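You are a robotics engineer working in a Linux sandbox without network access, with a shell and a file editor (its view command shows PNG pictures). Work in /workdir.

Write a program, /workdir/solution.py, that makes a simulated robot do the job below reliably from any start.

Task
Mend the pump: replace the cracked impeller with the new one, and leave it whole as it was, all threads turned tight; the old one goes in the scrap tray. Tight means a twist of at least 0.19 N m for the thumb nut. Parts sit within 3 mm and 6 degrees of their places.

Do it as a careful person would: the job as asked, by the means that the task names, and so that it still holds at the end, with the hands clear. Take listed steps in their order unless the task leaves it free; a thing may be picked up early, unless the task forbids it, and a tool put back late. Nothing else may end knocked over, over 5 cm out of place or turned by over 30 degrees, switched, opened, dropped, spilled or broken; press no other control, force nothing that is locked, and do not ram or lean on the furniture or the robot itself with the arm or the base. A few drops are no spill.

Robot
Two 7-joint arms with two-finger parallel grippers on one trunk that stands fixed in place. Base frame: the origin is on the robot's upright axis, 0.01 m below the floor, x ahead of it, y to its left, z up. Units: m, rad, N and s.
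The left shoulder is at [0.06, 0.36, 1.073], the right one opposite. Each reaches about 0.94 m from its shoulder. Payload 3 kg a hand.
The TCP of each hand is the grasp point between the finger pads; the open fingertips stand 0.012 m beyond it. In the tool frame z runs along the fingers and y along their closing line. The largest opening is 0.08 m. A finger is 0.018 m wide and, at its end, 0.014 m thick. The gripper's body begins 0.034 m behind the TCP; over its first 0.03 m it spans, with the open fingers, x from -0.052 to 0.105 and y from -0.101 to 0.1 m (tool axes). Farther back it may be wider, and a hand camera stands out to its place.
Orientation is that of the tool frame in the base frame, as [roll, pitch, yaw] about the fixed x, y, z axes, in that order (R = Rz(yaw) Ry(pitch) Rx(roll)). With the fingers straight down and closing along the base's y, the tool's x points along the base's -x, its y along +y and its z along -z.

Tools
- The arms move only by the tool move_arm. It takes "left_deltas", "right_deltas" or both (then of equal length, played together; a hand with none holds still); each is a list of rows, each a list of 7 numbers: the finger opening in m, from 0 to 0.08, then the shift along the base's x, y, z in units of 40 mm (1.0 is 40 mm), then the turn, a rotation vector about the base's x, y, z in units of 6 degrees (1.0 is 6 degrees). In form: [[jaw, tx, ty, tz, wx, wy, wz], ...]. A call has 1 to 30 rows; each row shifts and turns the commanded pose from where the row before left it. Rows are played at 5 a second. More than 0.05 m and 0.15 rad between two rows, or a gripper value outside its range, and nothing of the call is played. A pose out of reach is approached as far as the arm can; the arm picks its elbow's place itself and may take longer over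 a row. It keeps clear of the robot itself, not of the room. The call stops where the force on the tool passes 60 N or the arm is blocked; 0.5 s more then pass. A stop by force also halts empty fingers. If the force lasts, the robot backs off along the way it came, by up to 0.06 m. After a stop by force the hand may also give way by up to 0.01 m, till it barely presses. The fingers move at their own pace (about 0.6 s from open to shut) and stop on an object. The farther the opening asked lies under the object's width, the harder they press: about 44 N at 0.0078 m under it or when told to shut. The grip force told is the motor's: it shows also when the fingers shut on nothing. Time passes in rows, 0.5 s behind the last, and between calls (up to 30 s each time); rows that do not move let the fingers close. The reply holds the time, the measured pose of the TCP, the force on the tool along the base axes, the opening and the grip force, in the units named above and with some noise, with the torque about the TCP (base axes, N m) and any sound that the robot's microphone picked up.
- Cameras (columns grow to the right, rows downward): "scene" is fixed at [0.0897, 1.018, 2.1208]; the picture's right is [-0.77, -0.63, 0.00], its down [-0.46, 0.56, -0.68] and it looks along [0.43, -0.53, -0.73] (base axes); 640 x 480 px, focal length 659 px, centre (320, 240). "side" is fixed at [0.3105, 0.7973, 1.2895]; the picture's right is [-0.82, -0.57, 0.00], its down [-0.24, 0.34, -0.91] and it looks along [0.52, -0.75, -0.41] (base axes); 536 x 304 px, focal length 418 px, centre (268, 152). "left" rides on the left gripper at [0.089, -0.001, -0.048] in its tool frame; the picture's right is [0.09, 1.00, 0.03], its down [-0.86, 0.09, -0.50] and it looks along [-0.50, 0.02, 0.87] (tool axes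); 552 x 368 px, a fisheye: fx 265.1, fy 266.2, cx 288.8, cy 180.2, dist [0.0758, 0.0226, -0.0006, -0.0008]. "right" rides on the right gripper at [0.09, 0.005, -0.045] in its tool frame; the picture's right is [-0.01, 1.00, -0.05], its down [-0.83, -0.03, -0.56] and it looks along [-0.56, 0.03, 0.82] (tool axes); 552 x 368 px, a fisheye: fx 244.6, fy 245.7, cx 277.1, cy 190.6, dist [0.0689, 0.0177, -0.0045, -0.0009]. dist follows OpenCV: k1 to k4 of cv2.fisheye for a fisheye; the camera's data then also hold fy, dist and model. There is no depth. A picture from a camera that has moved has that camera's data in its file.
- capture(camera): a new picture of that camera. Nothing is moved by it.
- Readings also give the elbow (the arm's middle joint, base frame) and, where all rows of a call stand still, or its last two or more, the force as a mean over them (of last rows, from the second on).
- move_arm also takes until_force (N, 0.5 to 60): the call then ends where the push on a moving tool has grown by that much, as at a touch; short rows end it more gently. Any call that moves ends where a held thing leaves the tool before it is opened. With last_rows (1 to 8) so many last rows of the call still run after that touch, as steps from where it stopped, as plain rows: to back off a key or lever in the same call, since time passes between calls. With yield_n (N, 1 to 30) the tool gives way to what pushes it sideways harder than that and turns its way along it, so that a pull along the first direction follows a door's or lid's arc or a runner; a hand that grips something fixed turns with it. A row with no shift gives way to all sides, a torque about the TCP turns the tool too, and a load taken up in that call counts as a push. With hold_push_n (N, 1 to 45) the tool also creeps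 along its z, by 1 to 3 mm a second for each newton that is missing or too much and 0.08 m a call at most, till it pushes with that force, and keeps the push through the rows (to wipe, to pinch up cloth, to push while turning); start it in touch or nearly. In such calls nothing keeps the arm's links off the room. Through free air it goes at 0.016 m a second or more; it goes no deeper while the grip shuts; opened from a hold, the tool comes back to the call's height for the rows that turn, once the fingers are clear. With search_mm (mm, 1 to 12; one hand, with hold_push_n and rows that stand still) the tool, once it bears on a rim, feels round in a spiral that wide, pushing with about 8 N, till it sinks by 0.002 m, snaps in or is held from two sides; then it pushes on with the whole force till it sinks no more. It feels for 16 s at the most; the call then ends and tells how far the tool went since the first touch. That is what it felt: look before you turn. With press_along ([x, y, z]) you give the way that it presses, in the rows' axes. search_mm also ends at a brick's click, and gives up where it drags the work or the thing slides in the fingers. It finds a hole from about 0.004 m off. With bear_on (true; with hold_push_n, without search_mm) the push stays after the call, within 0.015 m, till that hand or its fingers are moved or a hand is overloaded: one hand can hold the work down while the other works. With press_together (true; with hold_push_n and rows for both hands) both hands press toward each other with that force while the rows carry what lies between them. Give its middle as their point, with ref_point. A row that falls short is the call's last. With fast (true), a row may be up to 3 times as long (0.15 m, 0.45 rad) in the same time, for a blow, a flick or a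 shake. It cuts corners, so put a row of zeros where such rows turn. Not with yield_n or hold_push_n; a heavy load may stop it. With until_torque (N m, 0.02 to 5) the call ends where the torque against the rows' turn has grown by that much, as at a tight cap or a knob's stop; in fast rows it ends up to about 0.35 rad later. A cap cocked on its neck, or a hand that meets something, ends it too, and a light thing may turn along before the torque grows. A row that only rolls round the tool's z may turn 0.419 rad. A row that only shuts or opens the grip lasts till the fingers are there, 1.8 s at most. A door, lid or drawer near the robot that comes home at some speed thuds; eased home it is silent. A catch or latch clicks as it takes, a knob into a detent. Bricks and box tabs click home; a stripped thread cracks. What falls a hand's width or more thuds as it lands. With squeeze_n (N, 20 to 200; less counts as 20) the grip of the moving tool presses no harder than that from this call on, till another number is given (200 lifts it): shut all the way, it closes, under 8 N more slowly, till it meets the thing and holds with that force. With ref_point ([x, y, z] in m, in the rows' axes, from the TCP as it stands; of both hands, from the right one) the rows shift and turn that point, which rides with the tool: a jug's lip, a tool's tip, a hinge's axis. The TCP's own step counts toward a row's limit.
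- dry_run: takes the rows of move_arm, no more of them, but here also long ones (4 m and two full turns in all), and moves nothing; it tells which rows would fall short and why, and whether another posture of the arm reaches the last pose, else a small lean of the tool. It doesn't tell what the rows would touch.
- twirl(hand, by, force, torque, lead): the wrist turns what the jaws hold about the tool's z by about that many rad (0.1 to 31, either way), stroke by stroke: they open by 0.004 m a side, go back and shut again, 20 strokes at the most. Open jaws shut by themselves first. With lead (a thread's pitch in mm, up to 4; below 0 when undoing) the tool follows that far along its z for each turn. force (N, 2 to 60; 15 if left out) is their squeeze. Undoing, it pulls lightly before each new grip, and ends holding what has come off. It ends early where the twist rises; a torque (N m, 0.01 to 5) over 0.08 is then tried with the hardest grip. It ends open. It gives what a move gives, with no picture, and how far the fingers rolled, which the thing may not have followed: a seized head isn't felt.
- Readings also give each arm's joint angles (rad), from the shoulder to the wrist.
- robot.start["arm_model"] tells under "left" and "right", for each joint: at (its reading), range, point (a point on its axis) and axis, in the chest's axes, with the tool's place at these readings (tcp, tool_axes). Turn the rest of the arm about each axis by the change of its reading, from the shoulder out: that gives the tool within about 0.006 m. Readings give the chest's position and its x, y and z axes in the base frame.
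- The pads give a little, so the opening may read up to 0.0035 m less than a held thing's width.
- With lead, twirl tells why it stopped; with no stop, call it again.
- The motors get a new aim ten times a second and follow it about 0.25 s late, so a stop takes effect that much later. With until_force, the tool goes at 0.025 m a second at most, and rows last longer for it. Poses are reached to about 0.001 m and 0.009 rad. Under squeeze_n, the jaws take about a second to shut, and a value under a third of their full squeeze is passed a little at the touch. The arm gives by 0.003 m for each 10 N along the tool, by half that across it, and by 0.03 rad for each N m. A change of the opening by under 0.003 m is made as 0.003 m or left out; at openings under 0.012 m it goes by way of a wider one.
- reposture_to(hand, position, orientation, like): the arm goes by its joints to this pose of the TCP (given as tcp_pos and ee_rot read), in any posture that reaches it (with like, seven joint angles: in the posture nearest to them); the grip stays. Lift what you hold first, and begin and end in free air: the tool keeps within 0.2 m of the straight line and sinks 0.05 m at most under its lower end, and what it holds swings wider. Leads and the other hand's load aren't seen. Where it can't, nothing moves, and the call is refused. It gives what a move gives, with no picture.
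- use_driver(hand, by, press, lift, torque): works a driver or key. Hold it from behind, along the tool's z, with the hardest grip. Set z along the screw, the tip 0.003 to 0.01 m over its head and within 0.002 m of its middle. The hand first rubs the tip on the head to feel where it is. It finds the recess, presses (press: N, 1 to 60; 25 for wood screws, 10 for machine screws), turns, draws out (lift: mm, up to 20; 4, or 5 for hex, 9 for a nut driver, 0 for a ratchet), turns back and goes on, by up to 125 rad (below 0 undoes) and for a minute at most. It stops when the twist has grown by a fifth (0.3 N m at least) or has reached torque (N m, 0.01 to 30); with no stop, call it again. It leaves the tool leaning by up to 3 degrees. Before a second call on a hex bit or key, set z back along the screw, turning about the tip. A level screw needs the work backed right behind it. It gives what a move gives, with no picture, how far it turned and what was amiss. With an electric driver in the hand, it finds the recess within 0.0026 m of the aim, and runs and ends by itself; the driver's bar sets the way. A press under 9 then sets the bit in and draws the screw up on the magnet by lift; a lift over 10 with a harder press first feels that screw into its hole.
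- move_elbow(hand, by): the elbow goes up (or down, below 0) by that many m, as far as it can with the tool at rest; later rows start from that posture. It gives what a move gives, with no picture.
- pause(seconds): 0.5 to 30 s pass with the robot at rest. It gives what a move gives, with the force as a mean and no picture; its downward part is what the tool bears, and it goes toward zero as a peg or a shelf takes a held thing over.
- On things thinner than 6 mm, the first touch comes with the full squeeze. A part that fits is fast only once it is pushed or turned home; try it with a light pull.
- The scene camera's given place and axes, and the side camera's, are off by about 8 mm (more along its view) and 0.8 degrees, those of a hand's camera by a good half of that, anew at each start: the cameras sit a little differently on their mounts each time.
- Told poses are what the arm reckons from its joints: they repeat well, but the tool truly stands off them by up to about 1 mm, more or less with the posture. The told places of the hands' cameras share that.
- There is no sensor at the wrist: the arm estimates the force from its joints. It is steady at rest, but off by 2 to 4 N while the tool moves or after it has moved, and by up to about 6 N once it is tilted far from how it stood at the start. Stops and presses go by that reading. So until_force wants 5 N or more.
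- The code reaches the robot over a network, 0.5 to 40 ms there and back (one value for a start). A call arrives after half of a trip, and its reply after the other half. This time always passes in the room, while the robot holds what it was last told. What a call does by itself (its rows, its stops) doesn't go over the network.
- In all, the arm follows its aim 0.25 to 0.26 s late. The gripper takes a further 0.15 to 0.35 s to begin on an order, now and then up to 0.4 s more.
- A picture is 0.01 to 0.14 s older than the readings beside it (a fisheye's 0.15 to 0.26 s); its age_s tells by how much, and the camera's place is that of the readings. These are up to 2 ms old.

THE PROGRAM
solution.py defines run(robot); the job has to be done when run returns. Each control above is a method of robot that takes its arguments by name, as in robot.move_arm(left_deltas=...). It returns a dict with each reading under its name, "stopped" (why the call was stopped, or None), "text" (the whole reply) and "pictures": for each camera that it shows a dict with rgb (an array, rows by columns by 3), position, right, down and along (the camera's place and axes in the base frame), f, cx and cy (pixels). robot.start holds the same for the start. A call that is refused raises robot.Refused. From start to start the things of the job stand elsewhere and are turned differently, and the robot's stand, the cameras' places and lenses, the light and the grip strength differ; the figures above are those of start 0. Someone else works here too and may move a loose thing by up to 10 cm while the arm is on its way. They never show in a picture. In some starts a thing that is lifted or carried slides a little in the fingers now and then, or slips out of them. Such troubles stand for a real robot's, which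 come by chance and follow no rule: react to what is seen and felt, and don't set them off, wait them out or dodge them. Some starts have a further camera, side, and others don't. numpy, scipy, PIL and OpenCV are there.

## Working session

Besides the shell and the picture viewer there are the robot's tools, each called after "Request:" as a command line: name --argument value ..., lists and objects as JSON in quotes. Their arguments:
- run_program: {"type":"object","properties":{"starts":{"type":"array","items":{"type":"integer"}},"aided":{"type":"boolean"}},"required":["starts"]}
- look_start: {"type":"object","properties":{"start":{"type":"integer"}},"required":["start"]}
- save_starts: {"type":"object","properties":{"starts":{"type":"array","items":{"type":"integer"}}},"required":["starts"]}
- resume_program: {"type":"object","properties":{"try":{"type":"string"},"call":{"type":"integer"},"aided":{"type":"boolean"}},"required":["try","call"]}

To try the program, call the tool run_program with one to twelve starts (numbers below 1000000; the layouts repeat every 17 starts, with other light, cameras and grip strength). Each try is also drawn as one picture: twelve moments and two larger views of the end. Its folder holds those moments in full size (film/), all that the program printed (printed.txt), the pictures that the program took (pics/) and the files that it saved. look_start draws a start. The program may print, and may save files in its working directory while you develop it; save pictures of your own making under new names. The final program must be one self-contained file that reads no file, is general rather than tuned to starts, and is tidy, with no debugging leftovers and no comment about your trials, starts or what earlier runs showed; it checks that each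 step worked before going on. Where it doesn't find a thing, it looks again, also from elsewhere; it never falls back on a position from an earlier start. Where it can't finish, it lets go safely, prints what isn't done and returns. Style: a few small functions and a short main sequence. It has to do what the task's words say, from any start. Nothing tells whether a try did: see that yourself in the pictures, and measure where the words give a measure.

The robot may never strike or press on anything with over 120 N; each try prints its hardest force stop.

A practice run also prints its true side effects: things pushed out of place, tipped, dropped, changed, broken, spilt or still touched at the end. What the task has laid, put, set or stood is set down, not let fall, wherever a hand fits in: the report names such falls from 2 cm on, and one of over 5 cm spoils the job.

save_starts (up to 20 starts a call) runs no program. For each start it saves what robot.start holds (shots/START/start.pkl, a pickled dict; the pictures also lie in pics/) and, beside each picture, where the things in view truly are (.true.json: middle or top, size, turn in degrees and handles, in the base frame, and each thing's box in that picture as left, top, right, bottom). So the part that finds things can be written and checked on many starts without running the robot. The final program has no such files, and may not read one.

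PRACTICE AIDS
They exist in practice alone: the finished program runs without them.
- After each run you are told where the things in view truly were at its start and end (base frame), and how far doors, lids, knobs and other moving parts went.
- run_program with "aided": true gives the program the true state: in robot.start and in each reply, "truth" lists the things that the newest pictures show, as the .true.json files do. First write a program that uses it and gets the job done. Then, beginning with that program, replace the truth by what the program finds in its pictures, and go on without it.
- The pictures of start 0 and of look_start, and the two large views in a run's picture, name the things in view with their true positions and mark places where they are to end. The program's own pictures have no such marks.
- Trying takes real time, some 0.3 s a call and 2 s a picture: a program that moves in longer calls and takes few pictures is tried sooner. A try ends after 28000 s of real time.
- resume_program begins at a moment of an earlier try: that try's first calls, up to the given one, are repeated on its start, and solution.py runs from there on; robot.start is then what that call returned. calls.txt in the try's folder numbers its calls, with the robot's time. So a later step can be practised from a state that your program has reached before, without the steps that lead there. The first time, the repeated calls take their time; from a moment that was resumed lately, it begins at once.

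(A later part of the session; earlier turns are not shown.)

```bash
cd /workdir && cat dev/build.sh && cat dev/lg.sh && cat dev/p1_motion.py dev/p2_vision.py
```

```text
#!/bin/bash
# build.sh [final]
cd /workdir; cat dev/p[0-9]_*.py > solution.py
[ "$1" = final ] || cat dev/tail.py $1 >> solution.py
python -c "import solution" && wc -l solution.py
#!/bin/bash
# lg.sh dir from to : log lines of calls from..to
awk -v a=$2 -v b=$3 '$1>=a && $1<=b' /workdir/runs/$1/log.txt | sed -E 's/ +/ /g; s/; the commanded pose.*//; s/stopped in row/STOP/; s/the force on the tool changed by as much as was asked/touch/; s/ \| 0.0 0.0 / | /g' | cut -c1-${4:-135}
"""Replace a pump's cracked impeller: nuts off, cover off, swap, cover on, nuts tight.

A pose is [x, y, z, tilt about x, tilt about y, yaw]: first the yaw, then the tilt.
A hand with no tilt points straight down; at yaw 0 its camera is on the robot's side.
"""
from itertools import chain, product

import cv2
import numpy as np
from scipy.optimize import least_squares
from scipy.spatial import ConvexHull
from scipy.spatial.transform import Rotation

UP = np.array([0.0, 0.0, 1.0])


class Trouble(Exception):
    """A step cannot be completed."""


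# ---------------------------------------------------------------- poses

def pose_at(point, yaw=0.0, tilt=(0.0, 0.0)):
    return np.array([*point[:3], *tilt[:2], yaw], float)


def raised(pose, height):
    return pose + [0, 0, height, 0, 0, 0]


def turned(pose, angle):
    return pose + [0, 0, 0, 0, 0, angle]


def heading(yaw):
    return np.array([np.cos(yaw), np.sin(yaw), 0.0])


def unit(vectors):
    return vectors / (np.linalg.norm(vectors, axis=-1, keepdims=True) + 1e-12)


def wrap(angle, period=2 * np.pi):
    return (angle + period / 2) % period - period / 2


def axes_of(pose):
    """Rotation matrix of a pose, or of a stack of poses."""
    turn = pose[..., 3:6]
    return (Rotation.from_rotvec(turn * [1, 1, 0]) * Rotation.from_rotvec(turn * UP)).as_matrix()


def pose_from(point, axes):
    swing = np.cross(UP, axes[:, 2])
    sine = np.linalg.norm(swing)
    tilt = (swing / sine if sine > 1e-9 else heading(0)) * np.arctan2(sine, axes[2, 2])
    rest = Rotation.from_rotvec(-tilt).as_matrix() @ axes
    return pose_at(point, np.arctan2(rest[1, 0], rest[0, 0]), tilt)


def compose(outer, inner):
    axes = axes_of(outer)
    return pose_from(outer[:3] + axes @ inner[:3], axes @ axes_of(inner))


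def inverse(pose):
    axes = axes_of(pose).T
    return pose_from(-axes @ pose[:3], axes)


def placed(points, pose):
    return points @ axes_of(pose).T + pose[:3]


def local(points, pose):
    return (points - pose[:3]) @ axes_of(pose)


def tilt_of(pose):
    return np.hypot(pose[3], pose[4])


def apart(a, b):
    """Level distance between two points or poses."""
    return np.hypot(a[0] - b[0], a[1] - b[1])


# ---------------------------------------------------------------- shapes

class Solid:
    """A convex, upright piece of a thing. A flat one stands for the rim of a face or of a hole."""

    def __init__(self, plan, low, high, colour):
        self.plan, self.low, self.high, self.colour = np.array(plan), low, high, colour
        self.corners = np.array([[x, y, z] for z in {low, high} for x, y in plan])
        self.planes = np.unique(ConvexHull(self.corners).equations.round(7), axis=0) if high > low else None

    def changed(self, scale=(1, 1, 1), shift=(0, 0, 0)):
        low, high = np.array([self.low, self.high]) * scale[2] + shift[2]
        return Solid(self.plan * scale[:2] + shift[:2], low, high, self.colour)

    def hides(self, points, eye):
        if self.planes is None:
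            return np.zeros(len(points), bool)
        start = points @ self.planes[:, :3].T + self.planes[:, 3] + 1e-4
        slope = (eye - points) @ self.planes[:, :3].T + 1e-12
        return np.where(slope < 0, -start / slope, 0).max(axis=1) < np.where(slope > 0, -start / slope, 1).min(axis=1)

    def outline(self, eye):
        """Points of the outline as seen from the eye, and the outline's direction at each."""
        rays = Rotation.align_vectors(UP, self.corners.mean(axis=0) - eye)[0].apply(self.corners - eye)
        ring = self.corners[cv2.convexHull(np.float32(rays[:, :2] / rays[:, 2:]), returnPoints=False)[:, 0]]
        sides = np.roll(ring, -1, axis=0) - ring
        ends = np.cumsum(np.linalg.norm(sides, axis=1))
        way = np.linspace(0, ends[-1], int(160 * np.sqrt(ends[-1])) + 2)[1:-1]
        side = np.searchsorted(ends, way)
        along = unit(sides[side])
        return ring[side] + sides[side] - along * (ends[side] - way)[:, None], along


def drum(radius, low, high, colour=None, x=0.0):
    return Solid([radius * heading(a)[:2] + [x, 0] for a in np.radians(np.arange(0, 360, 10))], low, high, colour)


def rim(radius, height, x=0.0):
    return drum(radius, height, height, x=x)


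def block(length, width, low, high, colour=None, x=0.0, y=0.0):
    return Solid(np.array([[-1, -1], [1, -1], [1, 1], [-1, 1]]) * [length / 2, width / 2] + [x, y], low, high, colour)


# Proportions of the things; their real size is measured. The housing's origin is the middle of its flange.
STUD_OFFSET, STUD_HEIGHT, PLATE_HEIGHT, FLANGE_HEIGHT, CHAMBER_DEPTH = 0.0521, 0.0187, 0.0059, 0.079, 0.020
BOARD_THICKNESS, TRAY_FLOOR, TRAY_HEIGHT = 0.01, 0.004, 0.026
PUMP_BASE = np.array([[-0.079, -0.06, -FLANGE_HEIGHT], [0.079, 0.07, -FLANGE_HEIGHT]])
STUDS = [drum(0.0029, 0, 0.018, x=x) for x in (-STUD_OFFSET, STUD_OFFSET)]
HOUSING = [block(0.1337, 0.0824, -0.0047, 0, "dark"), rim(0.0333, 0), *STUDS]
COVER = [block(0.1337, 0.0824, 0.0007, PLATE_HEIGHT, "pale"), drum(0.0192, PLATE_HEIGHT, 0.038), rim(0.013, 0.038)]
NUT = [drum(0.01275, 0.0058, 0.016, "brass"), rim(0.003, 0.016)]


def impeller_shape(colour):
    return [drum(0.0276, 0.0012, 0.0033, colour), drum(0.0088, 0.016, 0.0355, colour), rim(0.0088, 0.0355)]


# ---------------------------------------------------------------- pictures

# Hue (middle and spread in degrees), then the ranges of saturation and of brightness beside the table's.
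COLOURS = {
    "blue": (220, 32, 0.25, 1.0, 0.08, 9.0),
    "red": (355, 22, 0.45, 1.0, 0.15, 9.0),
    "brass": (47, 22, 0.25, 1.0, 0.12, 9.0),
    "brown": (27, 17, 0.25, 1.0, 0.04, 1.2),
    "pale": (0, 180, 0.0, 0.27, 0.45, 9.0),
    "dark": (0, 180, 0.0, 0.42, 0.01, 0.7),
}


def has_colour(rgb, name):
    hue, spread, dullest, richest, darkest, brightest = COLOURS[name]
    h, s, v = cv2.split(cv2.cvtColor(np.maximum(rgb, 1e-3), cv2.COLOR_RGB2HSV))
    glare = (v > 1.15) & (name == "brass")
    return glare | (abs(wrap(h - hue, 360)) <= spread) & (s >= dullest) & (s <= richest) & (v > darkest) & (v < brightest)


class View:
    """A picture of a hand's fisheye camera. The mount corrects the camera's told place and axes."""

    def __init__(self, picture, hand, opening, mount):
        self.picture, self.hand, self.mount = picture, hand, mount
        self.blinds = [(block(0.022, 0.02, -0.013, 0.03, y=side * (opening / 2 + 0.0095)), hand) for side in (-1, 1)]
        rgb = cv2.GaussianBlur(np.float32(picture["rgb"]), (0, 0), 0.7)
        light, dull = rgb.max(axis=2), rgb.min(axis=2)
        whiteness = 2 * dull - light
        self.rgb = rgb / np.maximum(np.median(rgb[whiteness >= np.percentile(whiteness, 75)], axis=0), 1)

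    def eye(self, change=np.zeros(6)):
        return self.picture["position"] + axes_of(self.hand) @ (self.mount + change)[:3]

    def project(self, points, change=np.zeros(6)):
        lens = self.picture
        turn = Rotation.from_rotvec(axes_of(self.hand) @ (self.mount + change)[3:])
        rays = (points - self.eye(change)) @ turn.apply([lens["right"], lens["down"], lens["along"]]).T
        aside = np.hypot(rays[..., :1], rays[..., 1:2]) + 1e-12
        angle = np.minimum(np.arctan2(aside, rays[..., 2:]), 1.5)
        bent = angle * np.polyval([*lens["dist"][::-1], 1], angle ** 2)
        return rays[..., :2] * bent / aside * [lens["f"], lens["fy"]] + [lens["cx"], lens["cy"]]

    def sample(self, pixels):
        return cv2.remap(self.rgb, np.float32(pixels), None, cv2.INTER_CUBIC)

    def from_above(self, grid, height):
        return self.sample(self.project(grid + height * UP))

    def shows(self, points, blinds):
        pixels = self.project(points)
        inside = np.all((pixels > 6) & (pixels < np.subtract(self.rgb.shape[1::-1], 7)), axis=1)
        hidden = [solid.hides(local(points, pose), local(self.eye(), pose)) for solid, pose in self.blinds + blinds]
        return inside & ~np.any(hidden, axis=0)


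class Match:
    """The visible outline of a shape in a view, and for each of its points the likeliest edge within span pixels."""

    def __init__(self, view, shape, pose, span):
        outlines = [solid.outline(local(view.eye(), pose)) for solid in shape]
        points, along = (np.vstack(column) for column in zip(*outlines))
        pixels = view.project(placed(points, pose))
        along = unit(view.project(placed(points + 1e-4 * along, pose)) - pixels)
        inward = along[:, ::-1] * [-1, 1]
        steps = np.arange(-span - 0.75, span + 0.8, 0.25)
        across = pixels[:, None] + inward[:, None] * steps[:, None]
        before, middle, after = (view.sample(across + along[:, None] * k) for k in (-1.5, 0, 1.5))
        profile = (before + middle + after) / 3
        slope = np.linalg.norm(profile[:, 4:] - profile[:, :-4], axis=2)
        slant = np.linalg.norm(after - before, axis=2)[:, 3:-3] / 3
        peaks = (slope[:, 1:-1] > np.maximum(slope[:, 2:], slope[:, :-2])) * np.maximum(slope[:, 1:-1] - 2.5 * slant, 0)
        peaks /= profile.mean(axis=(1, 2))[:, None] + 0.3
        merit = peaks * np.exp(-(steps[3:-3] / span) ** 2)
        self.view, self.points, self.pixels, self.inward = view, points, pixels, inward
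        self.colours = np.repeat([solid.colour for solid in shape], [len(outline[0]) for outline in outlines])
        self.visible = view.shows(placed(points, pose), [(solid, pose) for solid in shape])
        self.offset = steps[3:-3][merit.argmax(axis=1)]
        self.weight = self.visible * np.clip((peaks[np.arange(len(points)), merit.argmax(axis=1)] - 0.008) / 0.025, 0, 1)

    def likeness(self):
        """From 0 to 1: how much of the outline has an edge on it and the right colour within."""
        inside = self.view.sample((self.pixels + 3 * self.inward)[None])
        coloured = [has_colour(inside, name)[0][self.visible & (self.colours == name)] for name in COLOURS]
        on_edge = np.sum(self.weight * np.exp(-(self.offset / 1.2) ** 4)) / max(self.visible.sum(), len(self.points) / 3)
        return on_edge * np.mean(np.concatenate(coloured + [[0]]))


def nudged(pose, change):
    return pose_from(pose[:3] + change[:3], Rotation.from_rotvec(change[3:6]).as_matrix() @ axes_of(pose))


def best_change(matches, pose, freedom, change, tolerance):
    """One step toward the change of pose (6), size (3) and camera mount (6) that lays outlines on their edges."""
    def misses(change):
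        moved = nudged(pose, change)
        return np.concatenate([np.sum((m.view.project(placed(m.points * (1 + change[6:9]), moved), change[9:])
                                       - m.pixels) * m.inward, axis=1) - m.offset for m in matches])

    ways = np.eye(15)[np.flatnonzero(freedom)] * np.pad(freedom, (0, 15 - len(freedom)))
    miss = misses(change)
    slopes = np.array([misses(change + 1e-3 * way) - miss for way in ways]) / 1e-3
    weighted = slopes * np.concatenate([m.weight for m in matches]) / (tolerance ** 2 + miss ** 2) / 9
    pull = weighted @ miss + ways @ change / np.sum(ways ** 2, axis=1)
    return change - np.linalg.solve(weighted @ slopes.T + np.eye(len(ways)), pull) @ ways


def fit(shape, pose, views, freedom, spans=(8, 5, 3, 2, 2)):
    """The pose near this one that suits the views best, and its likeness in the worst of them."""
    change = np.zeros(15)
    for span in spans:
        matches = [Match(view, shape, nudged(pose, change), span) for view in views]
        for tolerance in (span / 2, span / 4):
            change = best_change(matches, pose, freedom, change, tolerance)
    pose = nudged(pose, change)
    return pose, min(Match(view, shape, pose, 3).likeness() for view in views)


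# ---------------------------------------------------------------- searching a picture

CELL = 0.002


def grid_round(point, half_x, half_y, cell=CELL):
    x, y = np.meshgrid(np.arange(-half_x, half_x + cell / 2, cell), np.arange(-half_y, half_y + cell / 2, cell))
    return np.dstack([x + point[0], y + point[1], 0 * x])


def edge_field(image):
    """Two maps that tell the direction of edges, whichever side is the brighter."""
    gx, gy = (np.atleast_3d(cv2.Sobel(image, cv2.CV_32F, *order)) for order in ((1, 0), (0, 1)))
    total = np.sum(gx * gx + gy * gy, axis=2) + 0.1
    return np.sum(gx * gx - gy * gy, axis=2) / total, np.sum(2 * gx * gy, axis=2) / total


def top_face_scores(solid, image, yaws):
    """For each yaw, a map of how much the image looks like the solid's top face there."""
    field = edge_field(image)
    colour = np.float32(has_colour(image, solid.colour)) if solid.colour else np.ones_like(field[0])
    half = int(np.linalg.norm(solid.plan, axis=1).max() / CELL) + 4
    for yaw in yaws:
        corners = solid.plan @ axes_of(pose_at(UP, yaw))[:2, :2].T / CELL + half
        face = cv2.fillConvexPoly(np.zeros((2 * half + 1,) * 2, np.float32), np.int32(corners * 16), 1, shift=4)
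        face = cv2.GaussianBlur(face, (0, 0), 0.7)
        border = edge_field(face)
        edges = sum(cv2.filter2D(a, -1, b) for a, b in zip(field, border)) / np.sum(np.square(border))
        yield np.maximum(edges + 0.1, 0) * cv2.filter2D(colour, -1, face / face.sum())


def candidates(shape, view, grid, level, yaws, count):
    """The poses on this level at which the view looks most like the shape."""
    scores = 1
    for solid in shape:
        if np.ptp(solid.plan, axis=0).min() > 0.02:
            scores = scores * np.array(list(top_face_scores(solid, view.from_above(grid, level + solid.high), yaws)))
    for _ in range(count):
        yaw, row, column = np.unravel_index(scores.argmax(), scores.shape)
        if scores.max() > 1e-4:
            yield pose_at(grid[row, column] + level * UP, yaws[yaw])
        scores[:, np.linalg.norm(grid - grid[row, column], axis=2) < 0.02] = 0


def largest_patch(mask):
    _, labels = cv2.connectedComponents(np.uint8(mask))
    return mask & (labels == np.bincount(labels[mask], minlength=1).argmax())


def rectangle(points, level):
    """Pose and half sides of the least rectangle round the points, with x along its short side."""
    middle, sides, angle = cv2.minAreaRect(np.float32(points[:, :2]))
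    return pose_at([*middle, level], np.radians(wrap(angle + 90 * (sides[0] > sides[1]), 180))), np.sort(sides) / 2


def likeliest(found):
    return max(found, key=lambda sighting: sighting[1], default=(None, 0))
```

```bash
cd /workdir && cat dev/p3_arm.py dev/p4_bench.py
```

```text
# ---------------------------------------------------------------- one arm

FINGERS_DOWN = np.diag([-1.0, 1.0, -1.0])
FINGERTIP, WIDE_OPEN, HARDEST, TOUCH = 0.012, 0.08, 200, 6
WRIST_BACK, WRIST_ASIDE, ARM_LENGTH = 0.207, 0.088, 0.719


class Arm:
    def __init__(self, robot, side):
        self.robot, self.side = robot, side
        model = robot.start["arm_model"][side]
        self.shoulder = np.add(robot.start["chest position"], model["point"][0])
        self.mid_roll = np.mean(model["range"][6]) * np.sign(model["axis"][6][2])
        self.mount = np.zeros(6)
        self.reply = robot.start
        self.aim, self.jaw = self.pose, WIDE_OPEN
        self.load, self.hold = None, None

    def read(self, name):
        return np.array(self.reply[f"{self.side}_{name}"])

    @property
    def pose(self):
        axes = Rotation.from_euler("xyz", self.read("ee_rot")).as_matrix() @ FINGERS_DOWN
        return self.unwound(pose_from(self.read("tcp_pos"), axes))

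    def station(self, ahead, inward, yaw=0.0):
        """A pose high above the table, told from the shoulder."""
        side = -np.sign(self.shoulder[1])
        return pose_at(self.shoulder + [ahead, inward * side, 0.09], yaw * side)

    def bearing(self, point):
        return np.arctan2(point[1] - self.shoulder[1], point[0] - self.shoulder[0])

    def roll(self, pose):
        """How far the last joint is from the middle of its range."""
        return wrap(pose[5] - self.bearing(pose) - self.mid_roll)

    def unwound(self, pose):
        return pose_at(pose, self.bearing(pose) + self.mid_roll + self.roll(pose), pose[3:5])

    def slack(self, pose):
        """Reach that is left at this pose."""
        back = axes_of(pose)[:, 2]
        flange = pose[:3] + WRIST_BACK * back - self.shoulder
        return ARM_LENGTH - np.hypot(np.linalg.norm(np.cross(flange, back)) - WRIST_ASIDE, flange @ back)

    def within_reach(self, pose):
        for _ in range(3):
            pose = pose + pose_at(heading(self.bearing(pose)) * min(self.slack(pose) - 0.005, 0))
        return pose

    def play(self, stops, **options):
        """Run through (jaw, pose) stops, a row each. Tells whether it was stopped early."""
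        for first in range(0, len(stops), 30):
            rows = []
            for jaw, pose in stops[first:first + 30]:
                shift = np.round(pose[:3], 4) - np.round(self.aim[:3], 4)
                turn = Rotation.from_matrix(axes_of(pose) @ axes_of(self.aim).T).as_rotvec()
                rows.append([float(v) for v in (jaw, *shift / 0.04, *turn / np.radians(6))])
                self.jaw, self.aim = jaw, pose
            self.reply = self.robot.move_arm(**{f"{self.side}_deltas": rows}, **options)
            if self.reply["stopped"] or "out of reach" in self.reply["text"] or "search_mm" in options:
                self.aim = self.pose
                return True
        return False

    def move(self, *goals, step=0.035, **options):
        stops, start = [], self.aim
        for goal in map(self.unwound, goals):
            rows = max(np.linalg.norm((goal - start)[:3]) / step, np.linalg.norm((goal - start)[3:]) / 0.13, 1)
            stops += [(self.jaw, pose) for pose in (*np.linspace(start, goal, int(np.ceil(rows)) + 1)[1:], goal)]
            start = goal
        return self.play(stops, **options)

    def travel(self, goal, ceiling):
        """Up to the ceiling, across, and down to the goal."""
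        corners = [raised(pose, max(ceiling - pose[2], 0)) for pose in (self.aim, goal)] + [goal]
        if self.move(*map(self.within_reach, corners)) and self.reply["stopped"]:
            raise Trouble(f"the {self.side} arm was stopped on its way")

    def settle(self, goal):
        """Move to the goal and take out what the joints fall short by."""
        self.move(goal, step=0.01)
        for _ in range(4):
            miss = self.unwound(goal) - self.pose
            if np.linalg.norm(miss * [1, 1, 0.3, 0.02, 0.02, 0.02]) < 0.00035:
                break
            self.move(self.aim + 0.7 * miss)

    def lower(self, height, beyond):
        """Go down to a touch and tell how far above the height it came. An early touch is tried twice."""
        for _ in range(2):
            self.move(raised(self.aim, height - beyond - self.aim[2]), step=0.002, until_force=TOUCH)
            if self.pose[2] < height + 0.002:
                break
        return self.pose[2] - height

    def grip(self, jaw):
        self.play([(jaw, self.aim)], squeeze_n=HARDEST)

    def holds(self, part):
        return abs(self.read("width") - part.grip_width + 0.001) < 0.004

    def look(self):
        picture = self.robot.capture(camera=self.side)["pictures"][self.side]
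        return View(picture, self.pose, float(self.read("width")), self.mount)


# ---------------------------------------------------------------- the workplace

LOOKOUTS = [(0.54, 0.12, 0.0), (0.5, 0.42, 0.2), (0.68, 0.1, 0.9), (0.4, 0.2, 0.0), (0.55, 0.42, -0.9)]
CERTAIN, SURE, MAYBE = 0.68, 0.5, 0.25
YAWS = np.radians(np.arange(-180, 180, 15))


class Part:
    """A thing on the bench. Its seat is its place on the housing while it is mounted there."""

    def __init__(self, name, shape, grip_width=0.0, grip_height=0.0, seat=None):
        self.name, self.shape, self.grip_width, self.grip_height = name, shape, grip_width, grip_height
        self.seat, self.pose = seat, None
        self.round = len(shape[0].plan) > 4

    def resize(self, scale):
        self.shape = [solid.changed(scale) for solid in self.shape]
        self.grip_width, self.grip_height = self.grip_width * scale[0], self.grip_height * scale[2]
        self.seat = None if self.seat is None else self.seat * scale

    @property
    def radius(self):
        return np.linalg.norm(self.shape[0].plan[0])


class Bench:
    """What is known of the workplace. The first arm is the one that works on the pump."""

    def __init__(self, robot):
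        self.arms = [Arm(robot, "left"), Arm(robot, "right")]
        self.board, self.board_half, self.scale = None, None, np.ones(3)
        self.pump, self.tray = Part("pump", HOUSING), Part("scrap tray", [block(0.1, 0.1, 0, TRAY_HEIGHT)])
        self.cover = Part("cover", COVER, 0.0384, 0.03, 0 * UP)
        self.nuts = [Part("nut", NUT, 0.0255, 0.016, np.array([x, 0, PLATE_HEIGHT])) for x in (-STUD_OFFSET, STUD_OFFSET)]
        self.old = Part("cracked impeller", impeller_shape("brown"), 0.0176, 0.0335, -CHAMBER_DEPTH * UP)
        self.new = Part("new impeller", impeller_shape("pale"), 0.0176, 0.0335)
        self.pump_parts = [self.cover, *self.nuts, self.old, self.new]

    @property
    def ceiling(self):
        """The height at which a hand and its load pass over everything on the board."""
        return self.arms[0].station(0, 0)[2] if self.board is None else self.board[2] + 0.15 * self.scale[2]

    def resize(self, scale):
        self.scale = self.scale * scale
        for part in (self.pump, *self.pump_parts):
            part.resize(scale)

    def call(self, arm):
        """Make room for this arm by parking the other."""
        for other in self.arms:
            if other is not arm and apart(other.aim, other.station(0.36, -0.12)) > 0.02:
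                other.travel(other.station(0.36, -0.12), self.ceiling)
        return arm

    def shape_of(self, part):
        if part is not self.pump or self.cover.seat is None:
            return part.shape
        nuts = [solid.changed(shift=nut.seat) for nut in self.nuts if nut.seat is not None for solid in nut.shape]
        return self.cover.shape + nuts

    def loose(self, but=None):
        return [p for p in (*self.pump_parts, self.tray) if p.seat is None and p.pose is not None and p is not but]

    def gap(self, points, part):
        """How far the points are from the box round a thing."""
        corners = np.vstack([solid.corners for solid in self.shape_of(part)])
        if part is self.pump:
            corners = np.vstack([corners, PUMP_BASE * self.scale])
        inner = local(points, part.pose)
        return np.linalg.norm(inner - np.clip(inner, corners.min(axis=0), corners.max(axis=0)), axis=-1)

    def off_board(self, points):
        """How far the points lie outside the board's edge; below 0 within it."""
        return np.max(abs(local(points, self.board)[..., :2]) - self.board_half, axis=-1)

    def floor(self, points):
        return self.board[2] - BOARD_THICKNESS * (self.off_board(points) > 0)


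def overviews(bench, arms):
    for lookout, arm in product(LOOKOUTS, arms):
        bench.call(arm).travel(arm.station(*lookout), bench.ceiling)
        yield arm.look()


def outline_board(bench, views, levels):
    """The blue board lies at the level where the views agree best on its outline."""
    grid = grid_round([0.75, 0], 0.45, 0.8, 0.005)

    def patches(level):
        images = [view.from_above(grid, level) for view in views]
        masks = [largest_patch(has_colour(image, "blue")) for image in images]
        either = np.any(masks, axis=0)
        return np.all(masks, axis=0).sum() / (np.sum(either & (np.min(images, axis=(0, 3)) > 0.03)) + 100), level, either

    agreement, level, mask = max(map(patches, levels), key=lambda result: result[0])
    if agreement > 0.25:
        bench.board, bench.board_half = rectangle(grid[mask], level)


def tray_sightings(bench, view, grid):
    """The tray stands where it is red from the board up to the rim."""
    mask = largest_patch(np.all([has_colour(view.from_above(grid, bench.board[2] + height), "red")
                                 for height in (TRAY_FLOOR, TRAY_HEIGHT)], axis=0))
    if mask.sum() * CELL ** 2 < 0.003:
        return []
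    pose, half = rectangle(grid[mask], bench.floor(grid[mask].mean(axis=0)))
    bench.tray.shape = [block(*2 * half, 0, TRAY_HEIGHT)]
    return [(pose, mask.sum() * CELL ** 2 / np.prod(2 * half))]


def sightings(bench, part, view, levels, grid=None, yaws=np.radians(np.arange(-180, 0, 7.5))):
    """(pose, likeness) of what looks like the thing in this view, the best first."""
    if grid is None:
        grid = grid_round(bench.board[:3] - [0.08, 0, 0], *(bench.board_half + [0.16, 0.14]))
    if part is bench.tray:
        return tray_sightings(bench, view, grid)
    shape, (yaws, count, tilt) = bench.shape_of(part), ([0], 8, 0.1) if part.round else (yaws, 2, 0)
    poses = [pose for level in levels for pose in candidates(shape, view, grid, level, yaws, count)
             if local(pose[:3], bench.board)[0] < bench.board_half[0] + 0.03
             and all(apart(pose, other.pose) > 0.015 for other in bench.loose(but=part) if other.name == part.name)]
    found = [fit(shape, pose, [view], [0.01, 0.01, 0.012, tilt, tilt, 0.1], (5, 3, 2)) for pose in poses]
    return sorted([sighting for sighting in found if sighting[1] > MAYBE], key=lambda sighting: -sighting[1])


def survey(bench):
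    """Find the board and the pump from high above, and give the pump to the nearer arm."""
    views = []
    for view in overviews(bench, bench.arms[::-1]):
        views = [*views[-1:], view]
        if len(views) == 2:
            outline_board(bench, views, np.arange(0.55, 0.95, 0.005))
        if bench.board is not None:
            levels = bench.board[2] + FLANGE_HEIGHT + np.array([-0.025, 0, 0.025])
            grid = grid_round(bench.board, *(bench.board_half + 0.05))
            found = [sighting for each in views for sighting in sightings(bench, bench.pump, each, levels, grid)]
            pose, likeness = likeliest(found)
            if likeness > SURE:
                bench.pump.pose = pose_at([*pose[:2], levels[1]], pose[5])
                bench.arms.sort(key=lambda arm: apart(arm.shoulder, pose))
                return
    raise Trouble("the pump can't be found")


def matches_round_pump(bench, arm):
    """The pump's edges in pictures from several sides."""
    pump, shape, matches = bench.pump, bench.shape_of(bench.pump), []
    side, narrow = np.sign(arm.mid_roll), 1.0 if arm is bench.arms[0] else 0.4
    for turn, aside, height in ((0.2, 0, 0.16), (-0.8, 0.03, 0.1), (0.3, -0.04, 0.1), (1.3, 0, 0.09), (2.1, 0, 0.14)):
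        yaw = arm.bearing(pump.pose) + turn * side * narrow
        goal = pose_at(pump.pose[:3] + aside * heading(yaw + np.pi / 2) + height * UP, yaw)
        bench.call(arm).travel(goal, bench.ceiling)
        view = arm.look()
        pose, likeness = likeliest(sightings(bench, pump, view, pump.pose[2] + np.linspace(-0.04, 0.04, 9),
                                             grid_round(pump.pose, 0.12, 0.12), pump.pose[5] + np.array([-0.06, 0, 0.06])))
        if likeness > SURE:
            matches.append(Match(view, shape, pose, 3))
    if len(matches) < 3:
        raise Trouble("the pump can't be seen well enough")
    return matches


def calibrate(bench, arm, freedom):
    """Work out how the camera sits on the hand, and the pump's pose and size as far as they are free."""
    pump, matches = bench.pump, matches_round_pump(bench, arm)
    for tolerances in ((30, 15, 8, 4, 2, 1), (1, 0.5), (0.5, 0.5)):
        change = np.zeros(15)
        for tolerance in tolerances:
            change = best_change(matches, pump.pose, [*freedom, *[0.005] * 3, *[0.008] * 3], change, tolerance)
        pump.pose = nudged(pump.pose, change)
        bench.resize(1 + np.array([change[6:8].mean(), change[6:8].mean(), change[8]]))
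        arm.mount += change[9:]
        matches = [Match(match.view, bench.shape_of(pump), pump.pose, 2.5) for match in matches]
    if min(match.likeness() for match in matches) < SURE:
        raise Trouble("the pictures of the pump don't agree")


def feel_height(bench, arm):
    """Touch the top of the cover's tube, which tells how high the camera sits on the hand."""
    pump = bench.pump
    top = pose_at(pump.pose[:3] + (bench.cover.shape[1].high + FINGERTIP) * UP, arm.bearing(pump.pose))
    arm.jaw = 0.02
    arm.travel(raised(top, 0.025), bench.ceiling)
    error = arm.lower(top[2], 0.018)
    if not -0.016 < error < 0.018:
        raise Trouble("the pump isn't felt where it was seen")
    arm.mount[2] += error
    pump.pose = raised(pump.pose, error)


def take_stock(bench):
    """Find and measure the pump, then note where the board and the loose things are."""
    survey(bench)
    arm = bench.arms[0]
    calibrate(bench, arm, [0.05, 0.05, 0.05, 0, 0, 0.3, 0.1, 0.1, 0.1])
    feel_height(bench, arm)
    bench.board[2] = bench.pump.pose[2] - FLANGE_HEIGHT * bench.scale[2]
    arm.jaw = WIDE_OPEN
    arm.travel(pose_at(bench.board[:3] + [-0.06, 0, 0.3]), bench.ceiling)
    outline_board(bench, [arm.look()], [bench.board[2]])
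    for part in (bench.new, bench.tray):
        locate(bench, arm, part)


def guesses(bench, arm, part):
    """Where the thing may be: where it last was, then wherever something like it shows."""
    if part.pose is not None:
        yield part.pose
    levels = [part.pose[2]] if part is bench.pump else [bench.board[2] - BOARD_THICKNESS / 2]
    for view in chain([arm.look()], overviews(bench, [arm])):
        yield from (pose for pose, _ in sightings(bench, part, view, levels)[:2])


def postures(bench, part, pose, view):
    """Other ways in which a thing near this pose may rest."""
    level = bench.board[2] - BOARD_THICKNESS / 4
    for middle in candidates(part.shape, view, grid_round(pose, 0.06, 0.06), level, [pose[5]], 1):
        yield from (pose_at(middle, pose[5], tilt) for tilt in [0 * UP] + [0.25 * heading(yaw) for yaw in YAWS[::4]])


def recognised(bench, part, pose, views):
    """Tells whether the thing is seen near this pose, and notes exactly where."""
    shape = bench.shape_of(part)
    if part is bench.pump:
        found = [fit(shape, pose_at([*pose[:2], part.pose[2]], pose[5]), views, [0.005, 0.005, 0, 0, 0, 0.05])]
    elif part is bench.tray:
        found = [sighting for sighting in sightings(bench, part, views[-1], []) if apart(sighting[0], pose) < 0.03]
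    else:
        freedom = [0.005, 0.005, 0.003, 0.06, 0.06, 0.1]
        found = [fit(shape, pose, views, freedom)]
        if found[0][1] < CERTAIN:
            found += [fit(shape, start, views, freedom, (5, 3, 2, 2)) for start in postures(bench, part, pose, views[-1])]
    pose, likeness = likeliest(found)
    if likeness > SURE:
        part.pose = pose
    return likeness > SURE


def locate(bench, arm, part, yaw=None):
    """Look at a thing from above, searching for it if need be. Returns the view that shows it."""
    bench.call(arm)
    for pose in guesses(bench, arm, part):
        arm.travel(pose_at([*pose[:2], bench.ceiling + 0.01], arm.bearing(pose) if yaw is None else yaw), bench.ceiling)
        view = arm.look()
        if recognised(bench, part, pose, [view]):
            return view
    raise Trouble(f"the {part.name} can't be found")
```

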